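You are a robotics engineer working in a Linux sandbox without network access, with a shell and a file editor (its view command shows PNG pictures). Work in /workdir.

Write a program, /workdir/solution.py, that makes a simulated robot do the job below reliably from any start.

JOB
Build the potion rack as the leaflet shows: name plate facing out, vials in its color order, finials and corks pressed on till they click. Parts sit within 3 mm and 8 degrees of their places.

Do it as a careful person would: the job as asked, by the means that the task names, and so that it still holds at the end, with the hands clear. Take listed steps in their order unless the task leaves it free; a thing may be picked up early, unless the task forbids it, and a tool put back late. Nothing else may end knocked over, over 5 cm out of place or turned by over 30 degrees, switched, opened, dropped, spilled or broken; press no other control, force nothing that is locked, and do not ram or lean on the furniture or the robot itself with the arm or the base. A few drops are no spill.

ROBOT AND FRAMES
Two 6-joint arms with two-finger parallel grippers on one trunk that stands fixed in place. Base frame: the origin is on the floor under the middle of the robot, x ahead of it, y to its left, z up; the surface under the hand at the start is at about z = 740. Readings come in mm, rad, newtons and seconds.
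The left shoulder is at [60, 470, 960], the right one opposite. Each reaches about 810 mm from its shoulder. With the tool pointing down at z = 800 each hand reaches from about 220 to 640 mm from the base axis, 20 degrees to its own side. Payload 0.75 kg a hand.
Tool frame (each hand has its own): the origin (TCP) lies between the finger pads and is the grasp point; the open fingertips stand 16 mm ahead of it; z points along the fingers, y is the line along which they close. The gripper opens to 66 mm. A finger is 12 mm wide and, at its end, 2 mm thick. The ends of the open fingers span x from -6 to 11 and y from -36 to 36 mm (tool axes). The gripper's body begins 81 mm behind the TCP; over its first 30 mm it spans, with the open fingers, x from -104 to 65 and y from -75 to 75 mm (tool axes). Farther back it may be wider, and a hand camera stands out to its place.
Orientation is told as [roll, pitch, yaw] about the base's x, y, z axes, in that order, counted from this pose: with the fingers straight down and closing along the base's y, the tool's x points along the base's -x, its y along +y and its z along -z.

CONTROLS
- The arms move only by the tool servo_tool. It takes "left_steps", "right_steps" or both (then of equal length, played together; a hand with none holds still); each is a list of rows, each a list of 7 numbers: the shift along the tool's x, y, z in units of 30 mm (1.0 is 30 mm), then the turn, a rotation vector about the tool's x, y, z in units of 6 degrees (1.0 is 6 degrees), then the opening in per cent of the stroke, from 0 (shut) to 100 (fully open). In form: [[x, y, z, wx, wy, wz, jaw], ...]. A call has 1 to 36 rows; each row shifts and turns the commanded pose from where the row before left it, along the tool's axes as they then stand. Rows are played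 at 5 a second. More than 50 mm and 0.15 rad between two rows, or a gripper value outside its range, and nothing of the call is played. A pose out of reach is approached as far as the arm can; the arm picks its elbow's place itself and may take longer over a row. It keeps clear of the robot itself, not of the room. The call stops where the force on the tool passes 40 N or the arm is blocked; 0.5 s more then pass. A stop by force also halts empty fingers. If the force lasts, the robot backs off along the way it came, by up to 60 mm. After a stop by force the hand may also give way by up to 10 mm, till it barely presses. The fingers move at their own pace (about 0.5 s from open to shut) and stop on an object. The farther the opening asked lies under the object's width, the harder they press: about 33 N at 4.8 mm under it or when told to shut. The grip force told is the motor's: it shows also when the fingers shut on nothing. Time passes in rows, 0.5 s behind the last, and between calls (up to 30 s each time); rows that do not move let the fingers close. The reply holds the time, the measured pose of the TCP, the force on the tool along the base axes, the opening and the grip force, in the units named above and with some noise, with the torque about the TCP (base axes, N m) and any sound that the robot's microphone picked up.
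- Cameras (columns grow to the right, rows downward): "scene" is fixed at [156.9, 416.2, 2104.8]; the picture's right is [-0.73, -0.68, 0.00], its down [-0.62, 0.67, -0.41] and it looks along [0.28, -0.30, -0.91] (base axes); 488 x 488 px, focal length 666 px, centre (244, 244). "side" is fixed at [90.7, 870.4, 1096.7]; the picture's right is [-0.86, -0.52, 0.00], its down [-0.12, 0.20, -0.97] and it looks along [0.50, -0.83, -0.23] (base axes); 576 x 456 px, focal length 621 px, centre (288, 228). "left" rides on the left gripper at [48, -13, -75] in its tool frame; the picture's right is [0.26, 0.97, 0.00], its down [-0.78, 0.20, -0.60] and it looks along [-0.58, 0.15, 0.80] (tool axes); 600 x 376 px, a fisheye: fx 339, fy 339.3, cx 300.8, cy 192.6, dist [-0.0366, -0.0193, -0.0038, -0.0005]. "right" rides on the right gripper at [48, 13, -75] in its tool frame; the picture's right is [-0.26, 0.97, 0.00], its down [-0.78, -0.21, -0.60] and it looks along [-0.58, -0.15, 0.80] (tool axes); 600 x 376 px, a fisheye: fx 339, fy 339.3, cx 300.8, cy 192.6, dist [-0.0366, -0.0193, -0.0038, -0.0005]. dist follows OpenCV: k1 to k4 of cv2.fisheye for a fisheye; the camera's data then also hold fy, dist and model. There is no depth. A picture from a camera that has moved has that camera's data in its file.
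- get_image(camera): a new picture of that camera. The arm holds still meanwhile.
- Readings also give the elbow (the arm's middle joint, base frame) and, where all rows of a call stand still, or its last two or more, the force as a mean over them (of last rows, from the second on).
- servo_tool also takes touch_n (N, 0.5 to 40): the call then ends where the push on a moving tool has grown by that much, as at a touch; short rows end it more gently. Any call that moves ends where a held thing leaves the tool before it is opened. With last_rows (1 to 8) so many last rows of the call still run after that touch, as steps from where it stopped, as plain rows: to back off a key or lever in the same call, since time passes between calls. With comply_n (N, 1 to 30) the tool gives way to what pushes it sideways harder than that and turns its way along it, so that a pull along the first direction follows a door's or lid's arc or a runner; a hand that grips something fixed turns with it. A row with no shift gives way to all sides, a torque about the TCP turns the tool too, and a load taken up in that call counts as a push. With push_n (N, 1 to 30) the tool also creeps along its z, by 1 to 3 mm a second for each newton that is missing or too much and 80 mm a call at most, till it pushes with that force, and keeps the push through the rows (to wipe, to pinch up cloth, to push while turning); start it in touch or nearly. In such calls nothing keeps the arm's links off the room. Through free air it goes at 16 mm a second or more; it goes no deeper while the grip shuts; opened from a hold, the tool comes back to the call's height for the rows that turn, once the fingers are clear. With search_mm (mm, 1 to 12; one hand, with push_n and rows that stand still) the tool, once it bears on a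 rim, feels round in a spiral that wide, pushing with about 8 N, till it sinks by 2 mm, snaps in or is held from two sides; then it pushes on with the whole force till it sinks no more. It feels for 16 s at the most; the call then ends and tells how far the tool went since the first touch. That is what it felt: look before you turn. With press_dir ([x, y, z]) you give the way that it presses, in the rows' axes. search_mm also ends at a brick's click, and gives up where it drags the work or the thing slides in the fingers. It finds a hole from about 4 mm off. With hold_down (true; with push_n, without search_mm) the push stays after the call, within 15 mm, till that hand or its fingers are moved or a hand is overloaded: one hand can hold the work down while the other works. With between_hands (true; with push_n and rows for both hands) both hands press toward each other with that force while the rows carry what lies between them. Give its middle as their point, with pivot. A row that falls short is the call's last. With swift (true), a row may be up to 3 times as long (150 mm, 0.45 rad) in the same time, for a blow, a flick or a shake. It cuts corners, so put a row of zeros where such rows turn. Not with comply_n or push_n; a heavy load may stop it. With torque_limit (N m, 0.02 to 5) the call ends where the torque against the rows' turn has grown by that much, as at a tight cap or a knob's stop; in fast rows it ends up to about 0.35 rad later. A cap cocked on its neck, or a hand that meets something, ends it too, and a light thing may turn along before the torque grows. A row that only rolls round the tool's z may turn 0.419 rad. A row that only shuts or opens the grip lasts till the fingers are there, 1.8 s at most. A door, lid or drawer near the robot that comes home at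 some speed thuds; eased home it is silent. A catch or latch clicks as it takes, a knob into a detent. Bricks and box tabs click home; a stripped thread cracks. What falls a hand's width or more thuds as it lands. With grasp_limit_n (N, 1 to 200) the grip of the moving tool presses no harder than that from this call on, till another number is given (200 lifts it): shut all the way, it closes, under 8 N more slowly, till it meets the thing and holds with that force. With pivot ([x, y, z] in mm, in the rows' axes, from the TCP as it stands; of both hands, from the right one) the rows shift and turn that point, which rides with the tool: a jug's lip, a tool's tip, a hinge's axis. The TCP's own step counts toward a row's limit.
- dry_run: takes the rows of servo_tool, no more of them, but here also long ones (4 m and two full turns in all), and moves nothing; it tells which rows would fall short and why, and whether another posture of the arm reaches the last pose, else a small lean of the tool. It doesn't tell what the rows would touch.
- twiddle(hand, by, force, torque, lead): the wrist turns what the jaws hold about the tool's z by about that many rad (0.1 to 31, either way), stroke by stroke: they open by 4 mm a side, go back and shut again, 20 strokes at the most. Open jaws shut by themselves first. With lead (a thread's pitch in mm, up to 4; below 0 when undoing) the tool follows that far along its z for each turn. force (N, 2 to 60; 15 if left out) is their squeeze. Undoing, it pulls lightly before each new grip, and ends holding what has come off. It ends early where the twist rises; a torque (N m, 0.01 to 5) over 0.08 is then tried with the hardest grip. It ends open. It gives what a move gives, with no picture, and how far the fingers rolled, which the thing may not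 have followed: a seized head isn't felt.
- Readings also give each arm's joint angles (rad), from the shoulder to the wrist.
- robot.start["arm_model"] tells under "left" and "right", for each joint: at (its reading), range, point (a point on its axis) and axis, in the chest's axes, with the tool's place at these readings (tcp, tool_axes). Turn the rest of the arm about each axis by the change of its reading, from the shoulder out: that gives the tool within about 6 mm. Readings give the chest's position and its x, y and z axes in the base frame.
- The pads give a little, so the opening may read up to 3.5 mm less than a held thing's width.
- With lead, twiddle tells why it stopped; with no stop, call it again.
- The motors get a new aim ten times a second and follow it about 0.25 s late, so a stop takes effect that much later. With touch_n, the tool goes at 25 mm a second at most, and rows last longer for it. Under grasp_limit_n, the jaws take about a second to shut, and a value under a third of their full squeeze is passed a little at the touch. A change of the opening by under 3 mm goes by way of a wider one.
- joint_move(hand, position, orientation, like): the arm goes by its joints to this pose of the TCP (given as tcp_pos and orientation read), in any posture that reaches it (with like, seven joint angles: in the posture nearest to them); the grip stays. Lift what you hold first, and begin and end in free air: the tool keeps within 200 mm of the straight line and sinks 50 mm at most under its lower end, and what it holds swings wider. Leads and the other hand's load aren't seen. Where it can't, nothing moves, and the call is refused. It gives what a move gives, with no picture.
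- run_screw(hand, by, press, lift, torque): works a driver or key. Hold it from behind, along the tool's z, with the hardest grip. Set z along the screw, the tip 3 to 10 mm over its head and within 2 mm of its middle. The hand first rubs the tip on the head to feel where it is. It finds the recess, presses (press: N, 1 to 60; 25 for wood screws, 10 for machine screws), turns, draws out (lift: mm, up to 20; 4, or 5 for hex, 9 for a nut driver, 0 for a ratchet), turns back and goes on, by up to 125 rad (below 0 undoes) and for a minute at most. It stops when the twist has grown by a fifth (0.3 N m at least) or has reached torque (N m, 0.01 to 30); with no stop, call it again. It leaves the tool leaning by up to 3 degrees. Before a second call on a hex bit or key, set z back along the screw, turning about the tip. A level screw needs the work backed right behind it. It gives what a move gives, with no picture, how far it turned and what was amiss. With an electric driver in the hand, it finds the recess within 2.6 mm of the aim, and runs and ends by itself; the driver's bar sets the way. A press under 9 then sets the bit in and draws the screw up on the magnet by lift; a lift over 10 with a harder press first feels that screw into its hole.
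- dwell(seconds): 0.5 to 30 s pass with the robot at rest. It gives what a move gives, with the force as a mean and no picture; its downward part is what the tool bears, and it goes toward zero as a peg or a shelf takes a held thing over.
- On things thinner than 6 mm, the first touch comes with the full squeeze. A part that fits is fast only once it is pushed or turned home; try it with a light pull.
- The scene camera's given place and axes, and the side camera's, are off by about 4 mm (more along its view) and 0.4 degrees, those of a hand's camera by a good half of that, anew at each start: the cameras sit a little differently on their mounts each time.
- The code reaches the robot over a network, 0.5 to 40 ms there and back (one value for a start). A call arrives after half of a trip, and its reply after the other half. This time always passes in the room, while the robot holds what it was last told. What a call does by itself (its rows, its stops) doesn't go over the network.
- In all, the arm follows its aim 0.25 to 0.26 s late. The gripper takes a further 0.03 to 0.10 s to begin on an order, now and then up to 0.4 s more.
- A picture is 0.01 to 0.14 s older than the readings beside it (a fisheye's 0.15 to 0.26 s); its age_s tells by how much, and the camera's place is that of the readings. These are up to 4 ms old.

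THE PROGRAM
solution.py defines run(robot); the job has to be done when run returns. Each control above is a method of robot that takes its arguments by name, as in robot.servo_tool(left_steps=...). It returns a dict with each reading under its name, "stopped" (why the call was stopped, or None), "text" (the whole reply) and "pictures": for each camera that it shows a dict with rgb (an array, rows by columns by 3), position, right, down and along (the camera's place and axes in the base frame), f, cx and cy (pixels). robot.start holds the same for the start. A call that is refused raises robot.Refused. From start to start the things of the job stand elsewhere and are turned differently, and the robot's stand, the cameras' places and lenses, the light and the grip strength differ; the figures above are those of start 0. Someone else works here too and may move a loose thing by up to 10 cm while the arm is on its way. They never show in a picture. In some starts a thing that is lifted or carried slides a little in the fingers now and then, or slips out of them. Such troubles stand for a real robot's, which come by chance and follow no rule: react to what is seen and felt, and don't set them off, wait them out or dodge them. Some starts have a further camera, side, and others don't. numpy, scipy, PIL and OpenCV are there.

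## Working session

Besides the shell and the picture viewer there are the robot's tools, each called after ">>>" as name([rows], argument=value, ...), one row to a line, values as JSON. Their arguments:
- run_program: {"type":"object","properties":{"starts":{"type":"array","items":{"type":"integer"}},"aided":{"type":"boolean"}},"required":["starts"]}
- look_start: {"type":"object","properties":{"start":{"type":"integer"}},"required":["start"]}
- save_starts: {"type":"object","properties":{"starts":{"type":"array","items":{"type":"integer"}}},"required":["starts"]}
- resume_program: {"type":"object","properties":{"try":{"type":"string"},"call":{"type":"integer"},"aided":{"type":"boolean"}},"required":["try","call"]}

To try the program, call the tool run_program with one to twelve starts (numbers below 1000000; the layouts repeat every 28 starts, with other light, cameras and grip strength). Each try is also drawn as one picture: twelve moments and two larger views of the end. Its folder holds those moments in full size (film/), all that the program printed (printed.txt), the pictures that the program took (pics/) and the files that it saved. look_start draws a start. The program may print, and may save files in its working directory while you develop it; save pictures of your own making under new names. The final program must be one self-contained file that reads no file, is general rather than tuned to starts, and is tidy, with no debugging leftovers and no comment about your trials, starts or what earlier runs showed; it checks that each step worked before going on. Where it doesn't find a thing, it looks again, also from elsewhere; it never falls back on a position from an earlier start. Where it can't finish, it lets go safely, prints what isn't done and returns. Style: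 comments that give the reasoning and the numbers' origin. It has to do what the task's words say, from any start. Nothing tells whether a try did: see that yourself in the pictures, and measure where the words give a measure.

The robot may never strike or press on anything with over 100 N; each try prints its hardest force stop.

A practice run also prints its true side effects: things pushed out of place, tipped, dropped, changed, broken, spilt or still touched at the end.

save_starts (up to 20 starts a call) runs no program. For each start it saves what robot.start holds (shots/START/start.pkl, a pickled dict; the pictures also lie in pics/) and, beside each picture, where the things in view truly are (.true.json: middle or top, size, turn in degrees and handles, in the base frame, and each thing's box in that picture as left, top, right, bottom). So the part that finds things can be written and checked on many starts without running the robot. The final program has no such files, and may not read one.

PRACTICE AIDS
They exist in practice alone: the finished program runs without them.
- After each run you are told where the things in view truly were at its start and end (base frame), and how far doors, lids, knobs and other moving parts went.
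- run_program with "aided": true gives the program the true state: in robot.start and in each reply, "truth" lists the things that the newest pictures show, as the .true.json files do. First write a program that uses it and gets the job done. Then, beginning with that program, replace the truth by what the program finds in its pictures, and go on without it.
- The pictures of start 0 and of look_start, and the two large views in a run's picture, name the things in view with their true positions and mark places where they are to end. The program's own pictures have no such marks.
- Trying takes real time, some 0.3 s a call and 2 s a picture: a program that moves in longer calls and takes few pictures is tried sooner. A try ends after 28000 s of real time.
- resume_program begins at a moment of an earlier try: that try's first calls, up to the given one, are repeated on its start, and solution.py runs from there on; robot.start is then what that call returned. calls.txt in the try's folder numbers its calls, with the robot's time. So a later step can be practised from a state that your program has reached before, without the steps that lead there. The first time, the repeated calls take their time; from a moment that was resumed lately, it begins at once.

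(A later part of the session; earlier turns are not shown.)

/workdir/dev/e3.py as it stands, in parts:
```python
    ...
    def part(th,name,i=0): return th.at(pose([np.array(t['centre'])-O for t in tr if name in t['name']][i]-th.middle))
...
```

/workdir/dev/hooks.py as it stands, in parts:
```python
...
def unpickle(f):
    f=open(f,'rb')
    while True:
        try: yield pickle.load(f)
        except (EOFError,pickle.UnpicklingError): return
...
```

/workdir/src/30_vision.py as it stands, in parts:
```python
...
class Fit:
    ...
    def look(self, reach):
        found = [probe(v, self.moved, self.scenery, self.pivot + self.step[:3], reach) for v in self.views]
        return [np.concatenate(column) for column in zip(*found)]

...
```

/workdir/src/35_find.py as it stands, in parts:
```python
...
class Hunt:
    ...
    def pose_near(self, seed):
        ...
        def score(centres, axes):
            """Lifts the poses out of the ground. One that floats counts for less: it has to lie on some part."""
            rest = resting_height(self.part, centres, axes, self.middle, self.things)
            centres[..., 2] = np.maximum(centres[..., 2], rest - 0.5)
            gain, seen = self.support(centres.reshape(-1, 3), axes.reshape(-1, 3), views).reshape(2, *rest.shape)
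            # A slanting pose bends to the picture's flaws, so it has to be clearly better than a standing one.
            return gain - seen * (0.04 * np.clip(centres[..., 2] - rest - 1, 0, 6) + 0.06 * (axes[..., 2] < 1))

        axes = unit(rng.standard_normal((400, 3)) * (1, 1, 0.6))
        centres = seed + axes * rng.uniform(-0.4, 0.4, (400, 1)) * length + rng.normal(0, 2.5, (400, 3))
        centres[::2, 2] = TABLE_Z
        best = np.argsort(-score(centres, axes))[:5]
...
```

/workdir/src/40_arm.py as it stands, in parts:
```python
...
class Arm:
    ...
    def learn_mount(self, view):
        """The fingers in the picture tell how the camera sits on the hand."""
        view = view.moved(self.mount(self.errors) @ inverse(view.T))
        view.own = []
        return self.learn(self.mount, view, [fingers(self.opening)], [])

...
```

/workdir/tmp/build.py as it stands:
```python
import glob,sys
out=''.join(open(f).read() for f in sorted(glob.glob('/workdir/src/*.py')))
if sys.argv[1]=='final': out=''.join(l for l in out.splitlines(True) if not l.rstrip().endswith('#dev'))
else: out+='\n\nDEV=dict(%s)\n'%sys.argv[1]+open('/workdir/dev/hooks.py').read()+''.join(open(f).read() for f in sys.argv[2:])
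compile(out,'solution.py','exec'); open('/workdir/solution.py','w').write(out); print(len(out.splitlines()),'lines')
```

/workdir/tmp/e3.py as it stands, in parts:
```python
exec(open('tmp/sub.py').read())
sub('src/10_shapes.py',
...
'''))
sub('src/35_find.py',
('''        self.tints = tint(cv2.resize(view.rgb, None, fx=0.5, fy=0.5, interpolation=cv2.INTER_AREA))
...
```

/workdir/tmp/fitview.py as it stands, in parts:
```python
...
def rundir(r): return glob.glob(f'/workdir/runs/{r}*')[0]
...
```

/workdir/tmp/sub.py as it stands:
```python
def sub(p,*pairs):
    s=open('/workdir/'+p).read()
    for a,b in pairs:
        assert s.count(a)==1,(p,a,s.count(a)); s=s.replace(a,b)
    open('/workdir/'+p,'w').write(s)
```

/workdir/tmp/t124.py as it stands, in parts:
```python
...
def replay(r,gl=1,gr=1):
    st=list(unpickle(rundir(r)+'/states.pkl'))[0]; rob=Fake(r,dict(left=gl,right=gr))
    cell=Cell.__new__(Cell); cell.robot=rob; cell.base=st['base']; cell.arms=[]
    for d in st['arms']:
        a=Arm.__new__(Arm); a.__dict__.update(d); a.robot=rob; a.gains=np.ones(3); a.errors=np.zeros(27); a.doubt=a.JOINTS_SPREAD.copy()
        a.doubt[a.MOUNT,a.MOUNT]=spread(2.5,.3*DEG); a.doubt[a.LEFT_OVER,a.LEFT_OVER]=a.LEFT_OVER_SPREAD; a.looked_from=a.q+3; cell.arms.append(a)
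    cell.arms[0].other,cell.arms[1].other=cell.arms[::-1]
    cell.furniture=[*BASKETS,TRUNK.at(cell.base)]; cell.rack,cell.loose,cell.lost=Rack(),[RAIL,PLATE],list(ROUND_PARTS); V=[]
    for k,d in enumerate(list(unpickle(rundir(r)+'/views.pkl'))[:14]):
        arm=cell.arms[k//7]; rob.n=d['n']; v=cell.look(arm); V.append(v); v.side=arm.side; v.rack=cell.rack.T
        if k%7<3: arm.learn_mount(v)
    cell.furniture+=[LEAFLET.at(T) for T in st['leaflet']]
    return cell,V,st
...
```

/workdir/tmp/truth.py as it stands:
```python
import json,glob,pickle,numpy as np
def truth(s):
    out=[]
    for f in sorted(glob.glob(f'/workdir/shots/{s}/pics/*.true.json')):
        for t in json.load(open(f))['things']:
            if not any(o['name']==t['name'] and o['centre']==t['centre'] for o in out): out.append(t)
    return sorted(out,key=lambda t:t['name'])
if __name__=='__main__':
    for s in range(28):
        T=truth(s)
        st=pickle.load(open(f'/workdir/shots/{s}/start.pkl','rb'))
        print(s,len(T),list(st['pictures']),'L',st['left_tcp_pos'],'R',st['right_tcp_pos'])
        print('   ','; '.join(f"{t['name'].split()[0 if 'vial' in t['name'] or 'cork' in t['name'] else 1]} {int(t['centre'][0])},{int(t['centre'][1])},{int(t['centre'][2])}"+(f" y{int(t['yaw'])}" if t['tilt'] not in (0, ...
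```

```bash
cd /workdir && python3 - <<'E'
import sys; sys.path.append('tmp')
from truth import truth
import collections
c=collections.defaultdict(list)
for s in range(28):
    for t in truth(s):
        if t['tilt']: c[t['name'].split()[-1]].append(int(t['tilt']))
for k,v in c.items(): print(k,sorted(v))
E
cat > tmp/all124.sh <<'E'
# usage: all124.sh gl gr out [runs...]
gl=$1; gr=$2; out=$3; shift 3
for p in "$@"; do ls -d runs/$p*; done | xargs -n1 basename | OMP_NUM_THREADS=1 xargs -P2 -n3 timeout 400 python3 tmp/t124.py $gl $gr > $out 2>&1
E
time sh tmp/all124.sh 1 1 tmp/b0.txt 020 021 022 023 026; sort tmp/b0.txt | grep -v -E '^[0-9]+ \| [0-9]+ \| med [0-9.]+$' | cut -c1-200; wc -l tmp/b0.txt
```

```text
stopper [3, 4, 4, 64, 67, 90, 90, 90, 180, 180, 180, 180, 180, 180]
finial [90, 90, 90]
vial [21, 21, 24, 50, 85, 90, 90, 90, 90, 90]
post [82, 90, 90]
                                                                   ^^^^^^^^^
                                                               ^^^^^^^^^^^^^^^^
                                         ~~~~~~~~~^^^^^
                                      ~~~~~~^^^^^^^^^
           ^^^^^^^^^^^^
    arm=cell.arms[k//7]; rob.n=d['n']; v=cell.look(arm); V.append(v); v.side=arm.side; v.rack=cell.rack.T
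    r=os.path.basename(rd); cell,V,st=replay(r,gl,gr)
    return [hand(round(self.opening)).at(self.tool()), *bones] + ([self.held] if self.load else [])
    return arm.look(self.rack, [*self.furniture, *self.loose, *arm.other.things])
    return self.load.at(self.tool() @ self.load.T)
  File "/workdir/src/40_arm.py", line 140, in held
  File "/workdir/src/40_arm.py", line 146, in things
  File "/workdir/src/50_cell.py", line 100, in look
  File "/workdir/tmp/t124.py", line 19, in replay
  File "/workdir/tmp/t124.py", line 36, in <module>
020 | 73 | v0 0.73/1.00 | med 0.4
021 | 107 | v6 0.71/0.00 | med 0.6
021 | 110 | v7 0.75/0.99 | med 0.5
021 | 87 | v6 0.72/0.00 | med 0.6
021 | 92 | med 0.4 | cork e1.5 t179/0 [-167, -57, 752]
022 | 116 | v5 0.91/0.78 | v6 0.69/0.00 | med 0.4
022 | 117 | v6 0.70/0.00 | med 0.6
022 | 137 | v0 0.70/0.97 | med 0.5
023 | 113 | v6 0.74/0.00 | med 0.5
023 | 114 | v7 0.81/0.72 | v8 0.86/0.99 | med 0.5
023 | 119 | v0 0.66/0.67 | v6 0.74/0.00 | v7 0.78/0.77 | v8 0.85/1.00 | med 0.6
023 | 121 | med 0.4 | cork e3.1 t179/67 [178, -210, 750]
023 | 139 | v0 0.74/1.00 | med 0.6
026 | 147 | v0 0.65/0.99 | med 0.7 | cork e3.4 t153/0 [95, -325, 763]
026 | 149 | med 0.4 | cork e2.9 t179/67 [178, -210, 750]
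026 | 159 | v0 0.68/1.00 | med 0.5
026 | 160 | v7 0.84/0.89 | v8 0.81/0.94 | v9 0.92/0.85 | med 0.6 | cork e3.6 t150/0 [215, -257, 752]
026 | 161 | v6 0.68/0.00 | med 0.4
AttributeError: 'tuple' object has no attribute 'at'
Traceback (most recent call last):
63 tmp/b0.txt
real	6m23.027s
user	12m34.011s
sys	0m3.780s
```

```bash
cd /workdir && sed -i 's/a.gains=np.ones(3); a.errors/a.load=None; a.gains=np.ones(3); a.errors/' tmp/t124.py && time sh tmp/all124.sh 1.3 1.3 tmp/b1.txt 022 023 026; sort tmp/b1.txt | sed -E 's/ \| v[1-68-9][0-9]* [0-9.]+\/[0-9.]+//g' | cut -c1-230
```

```text
022 | 116 | med 0.4
022 | 117 | v0 0.70/0.98 | v7 0.79/0.70 | med 1.5 | MISS green [29, 381, 753] | MISS blue [-32, 386, 753] | cork e5.0 t76/0 [-188, -52, 752] | cork e5.5 t27/0 [-152, -211, 763] | FALSE green [28, 360, 754] | FALSE blue [-32, 366, 
022 | 118 | v0 0.72/1.00 | v7 0.85/0.95 | med 1.0 | post e4.0 t0/0 [-145, 109, 784] | cork e4.3 t151/0 [219, -306, 752]
022 | 124 | med 0.5 | MISS cork [-164, -177, 752]
022 | 128 | med 0.3 | cork e3.4 t152/0 [207, -302, 752]
022 | 134 | v0 0.71/0.98 | med 0.5
022 | 136 | med 0.4 | cork e1.2 t37/0 [155, -153, 763] | cork e4.1 t150/0 [196, -288, 752]
022 | 137 | v0 0.71/0.97 | med 0.5
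023 | 113 | med 0.5
023 | 114 | v7 0.79/0.72 | med 0.5
023 | 119 | v0 0.79/0.63 | med 0.5
023 | 120 | med 0.3
023 | 121 | v0 0.76/1.00 | med 0.6 | cork e3.7 t160/0 [-185, -248, 752] | cork e2.8 t179/67 [178, -210, 750]
023 | 130 | med 0.5
023 | 131 | med 0.4 | cork e4.5 t150/0 [184, -276, 752]
023 | 132 | v0 0.80/1.00 | med 0.6 | cork e0.1 t179/0 [177, -140, 752]
023 | 133 | med 0.4
023 | 139 | v0 0.59/0.70 | med 0.6
026 | 141 | med 0.5 | MISS cork [-134, -313, 763]
026 | 142 | v7 0.81/0.70 | med 1.6 | post e5.2 t0/0 [-115, -111, 784] | blue e4.1 t0/0 [-189, -15, 784] | cork e8.2 t119/0 [222, -268, 752] | cork e2.7 t89/0 [177, -209, 752] | cork e5.4 t152/0 [34, -346, 752] | cork e4.9 t150/0 [
026 | 145 | med 0.5
026 | 147 | v0 0.67/0.99 | v7 0.69/0.71 | med 1.1 | finial e5.6 t0/0 [-141, -140, 766] | MISS cork [-77, -348, 752] | MISS cork [146, -241, 763] | MISS cork [27, -255, 763] | MISS cork [95, -325, 763]
026 | 149 | v7 0.71/0.81 | med 0.4
026 | 156 | med 0.6 | cork e5.9 t69/0 [207, -302, 752] | MISS cork [146, -203, 763]
026 | 159 | v0 0.68/1.00 | med 0.5
026 | 160 | v0 0.71/1.00 | v7 0.76/0.80 | med 1.1 | finial e4.3 t0/0 [-191, -102, 755] | finial e4.0 t0/0 [-142, -206, 766] | cork e4.3 t0/0 [-131, -147, 763] | cork e3.8 t150/0 [140, -322, 763] | MISS cork [177, -140, 752] | MISS
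026 | 161 | med 0.4
026 | 165 | med 0.5
026 | 166 | v0 0.77/0.88 | med 0.4 | MISS purple [33, 379, 753] | FALSE purple [32, 359, 754]
026 | 167 | med 0.5
real	4m33.434s
user	8m56.366s
sys	0m3.113s
```

```bash
cd /workdir && cat > tmp/e4.py <<'E'
exec(open('tmp/sub.py').read())
sub('src/35_find.py',
('''            # A slanting pose bends to the picture's flaws, so it has to be clearly better than a standing one.
            return gain - seen * (0.04 * np.clip(centres[..., 2] - rest - 1, 0, 6) + 0.06 * (axes[..., 2] < 1))
''','''            # A slanting pose bends to the picture's flaws, so it has to be clearly better than a standing one.
            # A cork is too short to lean on anything: it stands, or lies at 63 or 90 degrees.
            odd = (abs(axes[..., 2]) < 1) & (abs(axes[..., 2] - 0.2) > 0.5) & (self.part.kind == 'cork')
            floats = np.clip(centres[..., 2] - rest - 1, 0, 6)
            return gain - seen * (0.04 * floats + 0.06 * (axes[..., 2] < 1) + 0.15 * odd)
'''))
sub('tmp/t124.py',
('''    for k,d in enumerate(list(unpickle(rundir(r)+'/views.pkl'))[:14]):
        arm=cell.arms[k//7]; rob.n=d['n']; v=cell.look(arm); V.append(v); v.side=arm.side; v.rack=cell.rack.T
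        if k%7<3: arm.learn_mount(v)
''','''    D=list(unpickle(rundir(r)+'/views.pkl'))[:14]
    for j,k in enumerate([1,*range(7),8,*range(7,14)]):
        d=D[k]; arm=cell.arms[k//7]; rob.n=d['n']; v=cell.look(arm); v.side=arm.side; v.rack=cell.rack.T
        if j%8: V.append(v)
        if j%8<3: arm.learn_mount(v)
'''))
E
python3 tmp/e4.py; time sh tmp/all124.sh 1.3 1.3 tmp/b2.txt 022 023 026; sort tmp/b2.txt | sed -E 's/ \| v(6|13) [0-9.]+\/[0-9.]+//g' | grep -v -E '^[0-9]+ \| [0-9]+ \| med [0-9.]+$' | cut -c1-230
```

```text
022 | 116 | v5 0.92/0.79 | med 0.4
022 | 117 | v0 0.71/0.86 | v1 0.75/1.00 | med 0.9 | MISS green [29, 381, 753] | FALSE green [28, 360, 754]
022 | 118 | v0 0.77/1.00 | v1 0.72/0.95 | v2 0.82/0.63 | v3 0.89/0.92 | v4 0.93/1.00 | v5 0.90/1.00 | med 1.0
022 | 124 | v12 0.78/0.77 | med 0.4 | MISS cork [-164, -177, 752]
022 | 128 | med 0.4 | cork e2.5 t55/0 [207, -302, 752]
022 | 134 | v7 0.84/0.69 | v8 0.85/0.92 | v9 0.91/0.59 | v10 0.80/0.75 | v11 0.79/1.00 | v12 0.83/0.89 | med 1.0 | finial e3.2 t0/0 [-181, -280, 755] | cork e4.1 t0/0 [-90, -104, 763]
022 | 136 | med 0.4 | cork e4.4 t90/0 [196, -288, 752]
023 | 119 | v11 0.70/1.00 | med 0.4
023 | 121 | med 0.3 | cork e3.0 t179/67 [178, -210, 750]
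023 | 131 | med 0.5 | cork e5.0 t90/0 [184, -276, 752]
023 | 132 | v1 0.88/1.00 | med 0.7 | cork e0.4 t179/0 [177, -140, 752]
026 | 141 | v1 0.69/1.00 | med 0.8
026 | 142 | med 0.5 | cork e3.7 t54/0 [177, -209, 752] | cork e2.1 t80/0 [34, -346, 752] | cork e5.2 t90/0 [178, -302, 752]
026 | 147 | v7 0.79/0.74 | v8 0.73/0.83 | v9 0.61/0.86 | v10 0.58/0.85 | v11 0.63/1.00 | v12 0.71/0.81 | med 0.5 | finial e4.1 t0/0 [-141, -140, 766] | MISS cork [-77, -348, 752] | MISS cork [146, -241, 763] | MISS cork [27, -255,
026 | 149 | v7 0.76/0.56 | v11 0.74/1.00 | med 0.8
026 | 156 | v1 0.77/1.00 | v7 0.86/0.76 | v8 0.81/0.87 | med 1.7 | post e3.7 t0/0 [-96, -1, 784] | green e3.4 t0/0 [-125, 155, 795] | finial e5.5 t0/0 [-132, -63, 766] | cork e4.4 t0/0 [-120, -172, 763] | cork e4.1 t45/0 [-85, -58
026 | 159 | v0 0.75/1.00 | v1 0.74/1.00 | v7 0.79/0.78 | v8 0.78/0.87 | med 1.1 | yellow e5.7 t0/0 [-105, -52, 795] | finial e5.2 t0/0 [-148, -95, 766]
026 | 160 | v7 0.77/0.61 | v9 0.73/0.78 | v10 0.75/0.85 | v11 0.67/1.00 | med 1.0 | finial e5.2 t0/0 [-191, -102, 755] | finial e3.7 t0/0 [-142, -206, 766] | cork e3.9 t0/0 [-131, -147, 763] | MISS cork [177, -140, 752] | MISS cor
026 | 165 | v1 0.71/0.95 | med 0.6 | post e3.5 t0/0 [-152, 213, 784]
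026 | 166 | med 0.5 | MISS purple [33, 379, 753] | FALSE purple [32, 359, 754]
real	4m46.376s
user	9m21.300s
sys	0m2.823s
```

```bash
cd /workdir && ls && wc -l src/*.py && diff -r src src_bak7 | head -200
```

```text
dev
pics
runs
shots
solution.py
src
src_bak1
src_bak2
src_bak3
src_bak4
src_bak5
src_bak6
src_bak7
start0
tmp
   104 src/00_head.py
   219 src/10_shapes.py
   118 src/20_kit.py
   251 src/30_vision.py
   262 src/35_find.py
   341 src/40_arm.py
   270 src/50_cell.py
   205 src/60_plan.py
   448 src/70_job.py
  2218 total
diff -r src/10_shapes.py src_bak7/10_shapes.py
18,19c18,19
<         self.lit, self.usual, self.spreads = np.array(lit, float), np.float32(usual), np.float32(spreads)
<         a, b = unit(tint(usual)[:2])
---
>         self.lit, self.mean, self.spreads = np.array(lit, float), tint(usual), np.float32(spreads)
>         a, b = unit(self.mean[:2])
22c22
<     def likelihood(self, rgb, burnt):
---
>     def likelihood(self, tints):
24,27c24
<         Haze and grain of a few levels of RGB blur the hue the more, the darker the pixel.
<         A `burnt` channel may truly be brighter: as bright as suits this material, up to a fifth over `lit`."""
<         suiting = np.minimum((rgb / self.usual).max(-1, keepdims=True) * self.usual, 1.2 * self.lit)
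<         tints = tint(np.maximum(rgb, suiting * burnt))
---
>         Haze and grain of a few levels of RGB blur the hue the more, the darker the pixel."""
29c26
<         z = ((tints - tint(self.usual)) @ self.axes) ** 2 / variances
---
>         z = ((tints - self.mean) @ self.axes) ** 2 / variances
diff -r src/30_vision.py src_bak7/30_vision.py
7,9d6
< BURNT = 250     # from this value on, a channel of a pixel may truly be any brighter
< 
< 
31d27
<         self.gains = np.ones(3)
65,67c61,62
<     def balance(self, things, gains=np.ones(3)):
<         """Undo the exposure and the colour cast by the mat. If that is burnt out or not in view, the
<         darker grain of the table has to do, or else the `gains` of the camera's last picture."""
---
>     def balance(self, things):
>         """Undo the exposure and the colour cast, by the mat, or by the table if no mat is in view."""
71,78c66,70
<         mat, table = (seen[(norm(expected - material.lit) < 1) & plausible & (seen[:, 1] > 80)]
<                       for material, plausible in ((MAT, warmth < 0.25), (TABLE, warmth > 0.15)))
<         grain = table[table.max(1) < BURNT]
<         if len(mat) > 25 and np.median(mat, 0).max() < BURNT:
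<             gains = MAT.lit / np.median(mat, 0)
<         elif len(grain) > 25:       # the table's blue never burns out, so it tells how much darker the grain is
<             gains = TABLE.lit / np.median(grain, 0) * np.median(grain[:, 2]) / np.median(table[:, 2])
<         self.gains, self.rgb = gains, self.rgb * np.float32(gains)
---
>         for colour, plausible in ((MAT.lit, warmth < 0.25), (TABLE.lit, warmth > 0.3)):
>             shown = (norm(expected - colour) < 1) & plausible & (seen[:, 1] > 80)
>             if shown.sum() > 25:
>                 self.rgb = self.rgb * (colour / np.median(seen[shown], 0)).astype(np.float32)
>                 return
105c97
<     colours, which = np.minimum(colours, 255 * view.gains).reshape(4, -1, 3), which.reshape(4, -1)
---
>     colours, which = colours.reshape(4, -1, 3), which.reshape(4, -1)
diff -r src/35_find.py src_bak7/35_find.py
11,13c11,12
<         self.rgb = cv2.resize(view.rgb, None, fx=0.5, fy=0.5, interpolation=cv2.INTER_AREA)
<         self.burnt = self.rgb > BURNT * view.gains
<         self.rays = view.rays(np.indices(self.rgb.shape[:2])[::-1].reshape(2, -1).T * 2 + 0.5).astype(np.float32)
---
>         self.tints = tint(cv2.resize(view.rgb, None, fx=0.5, fy=0.5, interpolation=cv2.INTER_AREA))
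>         self.rays = view.rays(np.indices(self.tints.shape[:2])[::-1].reshape(2, -1).T * 2 + 0.5).astype(np.float32)
18c17
<             self.known[material] = material.likelihood(self.rgb, self.burnt)
---
>             self.known[material] = material.likelihood(self.tints)
37c36
<         depth, dark, which = layers.reshape(3, *self.rgb.shape[:2])
---
>         depth, dark, which = layers.reshape(3, *self.tints.shape[:2])
142,145c141
<             # A cork is too short to lean on anything: it stands, or lies at 63 or 90 degrees.
<             odd = (abs(axes[..., 2]) < 1) & (abs(axes[..., 2] - 0.2) > 0.5) & (self.part.kind == 'cork')
<             floats = np.clip(centres[..., 2] - rest - 1, 0, 6)
<             return gain - seen * (0.04 * floats + 0.06 * (axes[..., 2] < 1) + 0.15 * odd)
---
>             return gain - seen * (0.04 * np.clip(centres[..., 2] - rest - 1, 0, 6) + 0.06 * (axes[..., 2] < 1))
diff -r src/40_arm.py src_bak7/40_arm.py
106c106
<         self.looked_from, self.gains = self.q, np.ones(3)
---
>         self.looked_from = self.q
204,205c204
<         view.balance([*FIXTURES, *rack.things, *scenery], self.gains)
<         self.gains = view.gains
---
>         view.balance([*FIXTURES, *rack.things, *scenery])
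```

```bash
cd /workdir
python3 tmp/build.py "setbacks=10" && wc solution.py && cat src/50_cell.py
```

```text
2328 lines
  2328  15767 123679 solution.py


# ---------------------------------------------------------------------------------------------
# Both arms among the things: room, routes, and where to look from
# ---------------------------------------------------------------------------------------------

WAY_ROOM = 12.0     # kept from all things on the way: a moving hand strays by up to 5 mm
ARM_ROOM = 45.0     # kept from the other arm: nearer, the robot's own guard pushes the two apart
# For the left hand: x, y, z, and heading and tilt in degrees. With their mirror images for the
# right hand, these show each place on and round the board from two sides or more.
SURVEY = [(-180, 100, 960, -15, 0), (-180, 250, 940, -75, 12), (20, 330, 940, -80, 12), (60, 450, 940, -90, 12),
          (-50, 260, 940, 15, 0), (-130, 450, 940, -90, 12), (-225, 330, 940, 0, 0)]
PARK = (-230, 480, 1000, 0, 0)


@functools.cache
def hand_shell(opening):
    """Points all over the hand, and the room that each needs; the fingertips' place is known best."""
    points = np.vstack([shape.shell(6 if shape.z[1] > 0 else 13) for shape in hand(opening).shapes])
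    return points, np.interp(-points[:, 2], (0, 80), (0, 4))


def slack(part):
    """How far a part may slide out of the fingers and still be held: a vial, till its lip catches."""
    return 22.0 * (part.kind in VIALS)


def room(tools, opening, things, far, load=None):
    """For each pose of the tool: the room between the things and the hand with its load, up to `far`."""
    points, need = hand_shell(round(opening))
    if load:
        shell = load.shapes[0].shell(6)
        shell = apply(load.T, np.vstack([shell, shell[shell[:, 2] < slack(load)] - slack(load) * UP]))
        points, need = np.vstack([points, shell]), np.r_[need, np.zeros(len(shell))]
    rooms = np.full(len(tools), float(far))
    for some in (slice(k, k + 60) for k in range(0, len(tools), 60)):
        rooms[some] = np.minimum((gaps(apply(tools[some], points), things, far + 4) - need).min(-1), far)
    return rooms


def sight_info(sight):
    """A picture fixes a place across its line of sight only: to 0.2 mm, or worse from over 250 mm."""
    return (np.eye(3) - np.outer(unit(sight), unit(sight))) * (min(250 / norm(sight), 1) / 0.2) ** 2


def mirrored(arm, x, y, z, heading, tilt):
    return pose((x, arm.sign * y, z), pointing(arm.sign * heading * DEG, tilt * DEG))


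class Rack:
    """The base with the parts that are `built` onto it, in its own frame. It only lies on the mat
    and slides under a push of 5 to 10 N, so its pose T is followed in every picture."""

    def __init__(self):
        self.T, self.built, self.doubt = np.eye(4), [], spread((1, 1, 0), (0, 0, 0.3 * DEG))

    def placed(self, part):
        return part.at(self.T @ part.T)

    @property
    def base(self):
        return self.placed(BASE)

    @property
    def things(self):
        return [self.placed(part) for part in (BASE, *self.built)]

    def pushed(self):
        self.doubt = self.doubt + spread((2.5, 2.5, 0), (0, 0, 0.8 * DEG))


class Cell:
    """The arms and what is known of the things: the rack, `loose` parts, and `lost` ones, which
    keep the pose where they last were. `shunned` are poses of the tool at which a leg has failed."""

    def __init__(self, robot):
        self.robot, self.base = robot, None
        self.arms = [Arm(robot, side) for side in ('left', 'right')]
        self.arms[0].other, self.arms[1].other = self.arms[::-1]
        self.arms[0].sounds = self.arms[1].sounds
        self.furniture, self.shunned, self.surveys = list(BASKETS), [], 0
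        self.rack, self.loose, self.lost = Rack(), [RAIL, PLATE], list(ROUND_PARTS)

    def locate(self):
        """Find the board. Where the arms hide too much of it, they swing outwards at their height."""
        base = find_board(self.robot.start['pictures']['scene'])
        for arm in self.arms:
            if base is None:
                arm.follow([arm.q + 0.7 * arm.sign * np.eye(6)[0]])
                base = find_board(self.robot.get_image(camera='scene')['pictures']['scene'])
        if base is None:
            raise Setback("the work board can't be found")
        self.base = self.arms[0].base = self.arms[1].base = base
        self.furniture.append(TRUNK.at(base))

    def things(self, *without):
        return [t for t in (*FIXTURES, *self.rack.things, *self.furniture, *self.loose) if t not in without]

    def look(self, arm):
        return arm.look(self.rack, [*self.furniture, *self.loose, *arm.other.things])

    # Moving

    def apart(self, arm, q):
        """For each posture: the room between this arm, with its load, and the other one."""
        things, (_, elbow, wrist) = arm.other.things, np.moveaxis(arm.limbs(q), -2, 0)
        forearm = np.linspace(elbow, wrist, 6, axis=1)
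        shell = hand_shell(round(FULL_OPENING))[0][::5]
        if arm.load:
            shell = np.vstack([shell, apply(arm.load.T, arm.load.shapes[0].shell(20))])
        shell = apply(arm.tool(q), shell)
        return np.minimum(gaps(shell, things, 2 * ARM_ROOM).min(1), gaps(forearm, things, 3 * ARM_ROOM).min(1) - 42)

    def route(self, arm, T, opening, descend=True):
        """Straight up, across by the joints, and straight down, as low as the things allow: what
        slips out of the fingers then falls least. Gives the joints and the room along the way."""
        things, rises, ends = self.things(), np.arange(0, 260, 6.0), []

        def rooms(q):
            return room(arm.tool(q), opening, things, 40, arm.load)

        for end in (arm.tool(), T):
            poses = shifted(end, rises[:, None] * UP)
            # Where there is room, the hand rather comes inwards than stretches: out of a straight elbow it lurches.
            elbows = np.where(room(poses, opening, things, 10, arm.load) < 9, 0.3, 0.5)
            q = np.clip(arm.joints(poses, elbows), LOWEST - 0.08, HIGHEST + 0.01)
            ends.append((q, rooms(q), end[2, 3] + rises))
        tried = None
        # An empty hand crosses over the height of a vial: someone may have put one in its way.
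        crosses = not arm.load and norm((T - arm.tool())[:2, 3]) > 60
        for height in np.arange(MAT_Z + 120 * crosses, 1060, 15):
            tops = [np.argmax((free >= WAY_ROOM) & (z >= height)) for _, free, z in ends]
            if tops == tried:
                continue
            tried, (up, down) = tops, [(q[:top + 1], free[:top + 1]) for (q, free, _), top in zip(ends, tops)]
            across = np.linspace(up[0][-1], down[0][-1], int(abs(up[0][-1] - down[0][-1]).max() / 0.025) + 2)
            across = across, rooms(across)
            if across[1].min() >= WAY_ROOM - 1:
                legs = [up, across] + descend * [(down[0][::-1], down[1][::-1])]
                return [np.concatenate(column) for column in zip(*legs)]
        return None

    def passes(self, arm, path):
        """Whether the path keeps off the other arm, or at least gets no nearer than it begins."""
        apart = self.apart(arm, path[::2])
        return apart.min() >= min(ARM_ROOM, apart[0] - 3)

    def travel(self, arm, route, jaw):
        path, free = route
        # Slow where it is tight, and a little before: the arm trails its command and cuts corners.
        free = np.min([np.roll(np.r_[free, free[-1:], free[:1]], k) for k in (-1, 0, 1)], 0)[:-2]
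        arm.follow(path, jaw, np.clip(4 + 0.8 * free, 7, 36))

    def move(self, arm, T, jaw=None, descend=True):
        """Go to a pose, or with descend=False only to where there is room over it."""
        route = self.route(arm, T, max(arm.opening, jaw or 0), descend)
        if not route:
            raise Setback(f'no way for the {arm.side} hand')
        # At a new place of work, the other arm needs room to get up and look.
        hemmed = norm((T - arm.tool())[:2, 3]) > 60 and self.apart(arm, arm.joints(T)[None]) < 1.9 * ARM_ROOM
        if hemmed or not self.passes(arm, route[0]):
            self.park(arm.other)
        self.travel(arm, route, jaw)

    def rise(self, arm, more=0.0):
        """Straight up out of a tight place, and then some more."""
        self.move(arm, shifted(arm.tool(), more * UP), descend=False)

    def park(self, arm):
        route = self.route(arm, mirrored(arm, *PARK), FULL_OPENING)
        if not route or arm.load:
            raise Setback(f"the {arm.side} hand can't make way")
        self.travel(arm, route, FULL_OPENING)

    # Looking

    def vantage(self, arm, points, doubt, distances=(230, 290)):
        """Take the arm to where a picture tells most of the points' place, whose covariance is `doubt`."""
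        R = pointing(*np.meshgrid(np.arange(-180, 180, 15) * DEG, np.array([0, 15, 30]) * DEG)).reshape(-1, 3, 3)
        camera, target = turned(R) @ arm.nominal_mount, points.mean(0)
        sight = camera[:, :3, :3] @ unit((0, -0.1, 1))          # over the picture's middle, off the fingers
        q = arm.joints(np.vstack([pose(target - d * sight - camera[:, :3, 3], R) for d in distances]))
        q = np.vstack([arm.q, q[reserve(q) > 0.03]])
        good = room(arm.tool(q), FULL_OPENING, self.things(), 20) >= 20
        q = q[good & (self.apart(arm, q) > ARM_ROOM + 15)]
        blinds = [t for t in (*self.things(), *arm.other.things) if t.kind == 'hand' or t.distance(target) > 1]
        costs = []
        for joints in q:
            camera = arm.tool(joints) @ arm.nominal_mount
            rays, at = points - camera[:3, 3], apply(inverse(camera), target)
            shown = np.mean(trace(blinds, camera[:3, 3], unit(rays))[0] > norm(rays) - 3)
            shown *= abs(at[0]) < 0.6 * at[2] and -0.4 * at[2] < at[1] < 0.2 * at[2]
            left = np.linalg.inv(np.linalg.inv(doubt) + sight_info(rays.mean(0)) * shown ** 2)
            costs.append(np.log(np.diag(left) @ (1, 1, 0.3)) + 0.25 * abs(joints - arm.q).max() ** 0.5
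                         if shown else np.inf)
        for k in np.argsort(costs)[:12]:
            if np.isinf(costs[k]):
                break
            if (q[k] == arm.q).all():
                return True
            route = self.route(arm, arm.tool(q[k]), FULL_OPENING)
            if route and self.passes(arm, route[0]):
                self.travel(arm, route, FULL_OPENING)
                return True
        return False

    def survey(self):
        """Look over the whole place with both hands, each time from somewhat other places.
        This also teaches the arms their errors."""
        views, scatter = [], np.random.default_rng(self.surveys).uniform(-1, 1, (len(SURVEY), 5)) * (self.surveys > 0)
        self.surveys += 1
        self.park(self.arms[1])
        for arm in self.arms:
            for k, place in enumerate(SURVEY + scatter * (40, 50, 10, 30, 8)):
                with contextlib.suppress(Setback):      # the other places make up for one that is barred
                    self.move(arm, mirrored(arm, *place), FULL_OPENING)
                views.append(self.look(arm))
                if k < 3:
                    arm.learn_mount(views[-1])
        if self.surveys == 1:
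            scene = View(self.robot.get_image(camera='scene')['pictures']['scene']).moved(self.base)
            scene.balance(self.things())
            self.furniture.append(find_leaflet([*views, scene]))
        self.update(views)

    def look_round(self, place):
        """Views of a place from three sides."""
        views, info = [], np.eye(3) / 10
        points = place + circle_samples(0 * UP, 40, 8)[:, :3]
        for arm in sorted(self.arms, key=lambda arm: -arm.sign * place[1]):
            if len(views) < 3 and arm.other.things[0].distance(points).min() < 250:
                self.park(arm.other)
            while len(views) < 3 and self.vantage(arm, points, np.linalg.inv(info), distances=(260, 330)):
                if views and norm(views[-1].eye - apply(arm.tool(), arm.nominal_mount[:3, 3])) < 20:
                    break
                views.append(self.look(arm))
                info += sight_info(points.mean(0) - views[-1].eye)
        return views

    def search(self, place):
        """Look for the lost parts round a place, a little farther than anyone moves a thing (100 mm)."""
        views = self.look_round(np.r_[place[:2], MAT_Z + 25])
        if views:
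            self.update(views, place, 140)

    def lose(self, part):
        self.loose.remove(part)
        self.lost.append(part)

    def missing(self, part, views):
        """Whether the views show that a round part is no longer where it was."""
        agreement, seen = Hunt(part, views, self.things(part)).agreement(part)
        return seen > 0.5 and agreement < 0.1

    def update(self, views, around=None, within=np.inf):
        """Strike off the loose parts that the views show to be gone, and look for all that are lost."""
        for part in list(self.loose):
            if part.kind in ROUND and (around is None or norm(part.centre - around) < within) \
                    and self.missing(part, views):
                self.lose(part)
        for part in [p for p in self.lost if p.kind not in ROUND]:
            found = find_block(part, views, self.things(), around, within)
            if found:
                self.lost.remove(part)
                self.loose.append(found)
        wanted = [ROUND[part.kind] for part in self.lost if part.kind in ROUND]
        for part in find_parts(wanted, views, self.things(), around, within):
            self.lost.remove(min((p for p in self.lost if p.kind == part.kind),
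                                 key=lambda p: norm(p.centre - part.centre)))
            self.loose.append(part)
```

>>> run_program(starts=[147,160], aided=true)

```text
start 147: the program ran to its end; ended at 1211 s after 676 calls; force stops 0; side effects: none; picture: runs/028_start147/film.png
truly, at the start (base frame, mm): name plate middle [570.0, -170.0, 771.0], turned -90.0 degrees; rack rail middle [600.0, 60.0, 765.0], turned -90.0 degrees; turned post middle [401.0, 185.0, 784.0], turned 92.0 degrees; turned post middle [303.0, 182.0, 773.0], turned 102.0 degrees; red vial middle [687.0, 315.0, 784.0], turned -125.0 degrees; yellow vial middle [455.0, 411.0, 784.0], turned 107.0 degrees; green vial middle [392.0, 362.0, 795.0], turned 167.0 degrees; blue vial middle [690.0, 202.0, 777.0], turned -65.0 degrees; purple vial middle [605.0, 240.0, 795.0], turned 163.0 degrees; acorn finial middle [339.0, -105.0, 766.0], turned 163.0 degrees; acorn finial middle [659.0, -155.0, 755.0], turned 120.0 degrees; cork stopper middle [349.0, 88.0, 763.0], turned -170.0 degrees; cork stopper middle [403.0, -313.0, 752.0], turned 88.0 degrees; cork stopper middle [626.0, -206.0, 763.0], turned -35.0 degrees; cork stopper middle [507.0, -220.0, 763.0], turned -178.0 degrees; cork stopper middle [575.0, -290.0, 763.0], turned 38.0 degrees
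truly, at the end (base frame, mm): name plate middle [441.0, 35.0, 779.0], turned -90.0 degrees; rack rail middle [481.0, 34.0, 809.0], turned -90.0 degrees; turned post middle [481.0, -88.0, 791.0], turned -32.0 degrees; turned post middle [481.0, 156.0, 791.0], turned 43.0 degrees; red vial middle [480.0, 121.0, 809.0], turned 168.0 degrees; yellow vial middle [480.0, 77.0, 809.0], turned -3.0 degrees; green vial middle [480.0, 34.0, 809.0], turned 48.0 degrees; blue vial middle [480.0, -9.0, 809.0], turned 35.0 degrees; purple vial middle [480.0, -52.0, 809.0], turned 18.0 degrees; acorn finial middle [481.0, -88.0, 829.0], turned 108.0 degrees; acorn finial middle [481.0, 156.0, 829.0], turned -174.0 degrees; cork stopper middle [480.0, 121.0, 855.0], turned 101.0 degrees; cork stopper middle [480.0, 34.0, 855.0], turned 90.0 degrees; cork stopper middle [480.0, -52.0, 855.0], turned -5.0 degrees; cork stopper middle [480.0, -9.0, 855.0], turned -160.0 degrees; cork stopper middle [480.0, 77.0, 855.0], turned 117.0 degrees
The rack is built.
built 16 calls 676 sim 1210 real 1375 (robot 1196) cpu 179

start 160: the program ran to its end; ended at 1278 s after 672 calls; force stops 0; side effects: none; picture: runs/028_start160/film.png
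truly, at the start (base frame, mm): name plate middle [570.0, -170.0, 771.0], turned -90.0 degrees; rack rail middle [600.0, 60.0, 765.0], turned -90.0 degrees; turned post middle [688.0, 145.0, 753.0], turned -99.0 degrees; turned post middle [304.0, 117.0, 773.0], turned -25.0 degrees; red vial middle [364.0, 245.0, 795.0], turned -75.0 degrees; yellow vial middle [374.0, 397.0, 784.0], turned 150.0 degrees; green vial middle [531.0, 254.0, 795.0], turned 21.0 degrees; blue vial middle [526.0, 410.0, 753.0], turned -173.0 degrees; purple vial middle [473.0, 413.0, 784.0], turned 101.0 degrees; acorn finial middle [289.0, -67.0, 755.0], turned 90.0 degrees; acorn finial middle [338.0, -171.0, 766.0], turned 35.0 degrees; cork stopper middle [349.0, -112.0, 763.0], turned -1.0 degrees; cork stopper middle [620.0, -287.0, 763.0], turned -110.0 degrees; cork stopper middle [657.0, -105.0, 752.0], turned 169.0 degrees; cork stopper middle [469.0, -343.0, 752.0], turned 176.0 degrees; cork stopper middle [695.0, -222.0, 752.0], turned 21.0 degrees
truly, at the end (base frame, mm): name plate middle [439.0, 34.0, 779.0], turned -89.0 degrees; rack rail middle [479.0, 35.0, 809.0], turned -89.0 degrees; turned post middle [481.0, -87.0, 791.0], turned -19.0 degrees; turned post middle [478.0, 157.0, 791.0], turned -73.0 degrees; red vial middle [478.0, 121.0, 809.0], turned 135.0 degrees; yellow vial middle [478.0, 78.0, 809.0], turned 18.0 degrees; green vial middle [479.0, 34.0, 809.0], turned -88.0 degrees; blue vial middle [480.0, -8.0, 809.0], turned -112.0 degrees; purple vial middle [480.0, -51.0, 809.0], turned 146.0 degrees; acorn finial middle [478.0, 157.0, 829.0], turned -106.0 degrees; acorn finial middle [481.0, -87.0, 829.0], turned -19.0 degrees; cork stopper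 middle [480.0, -51.0, 855.0], turned -15.0 degrees; cork stopper middle [480.0, -8.0, 855.0], turned -167.0 degrees; cork stopper middle [478.0, 78.0, 855.0], turned -153.0 degrees; cork stopper middle [479.0, 34.0, 855.0], turned 180.0 degrees; cork stopper middle [478.0, 121.0, 855.0], turned -95.0 degrees
corks: the cork is no longer where it was
corks: the cork has slipped too far in the fingers
The rack is built.
built 16 calls 672 sim 1277 real 1392 (robot 1183) cpu 209
```

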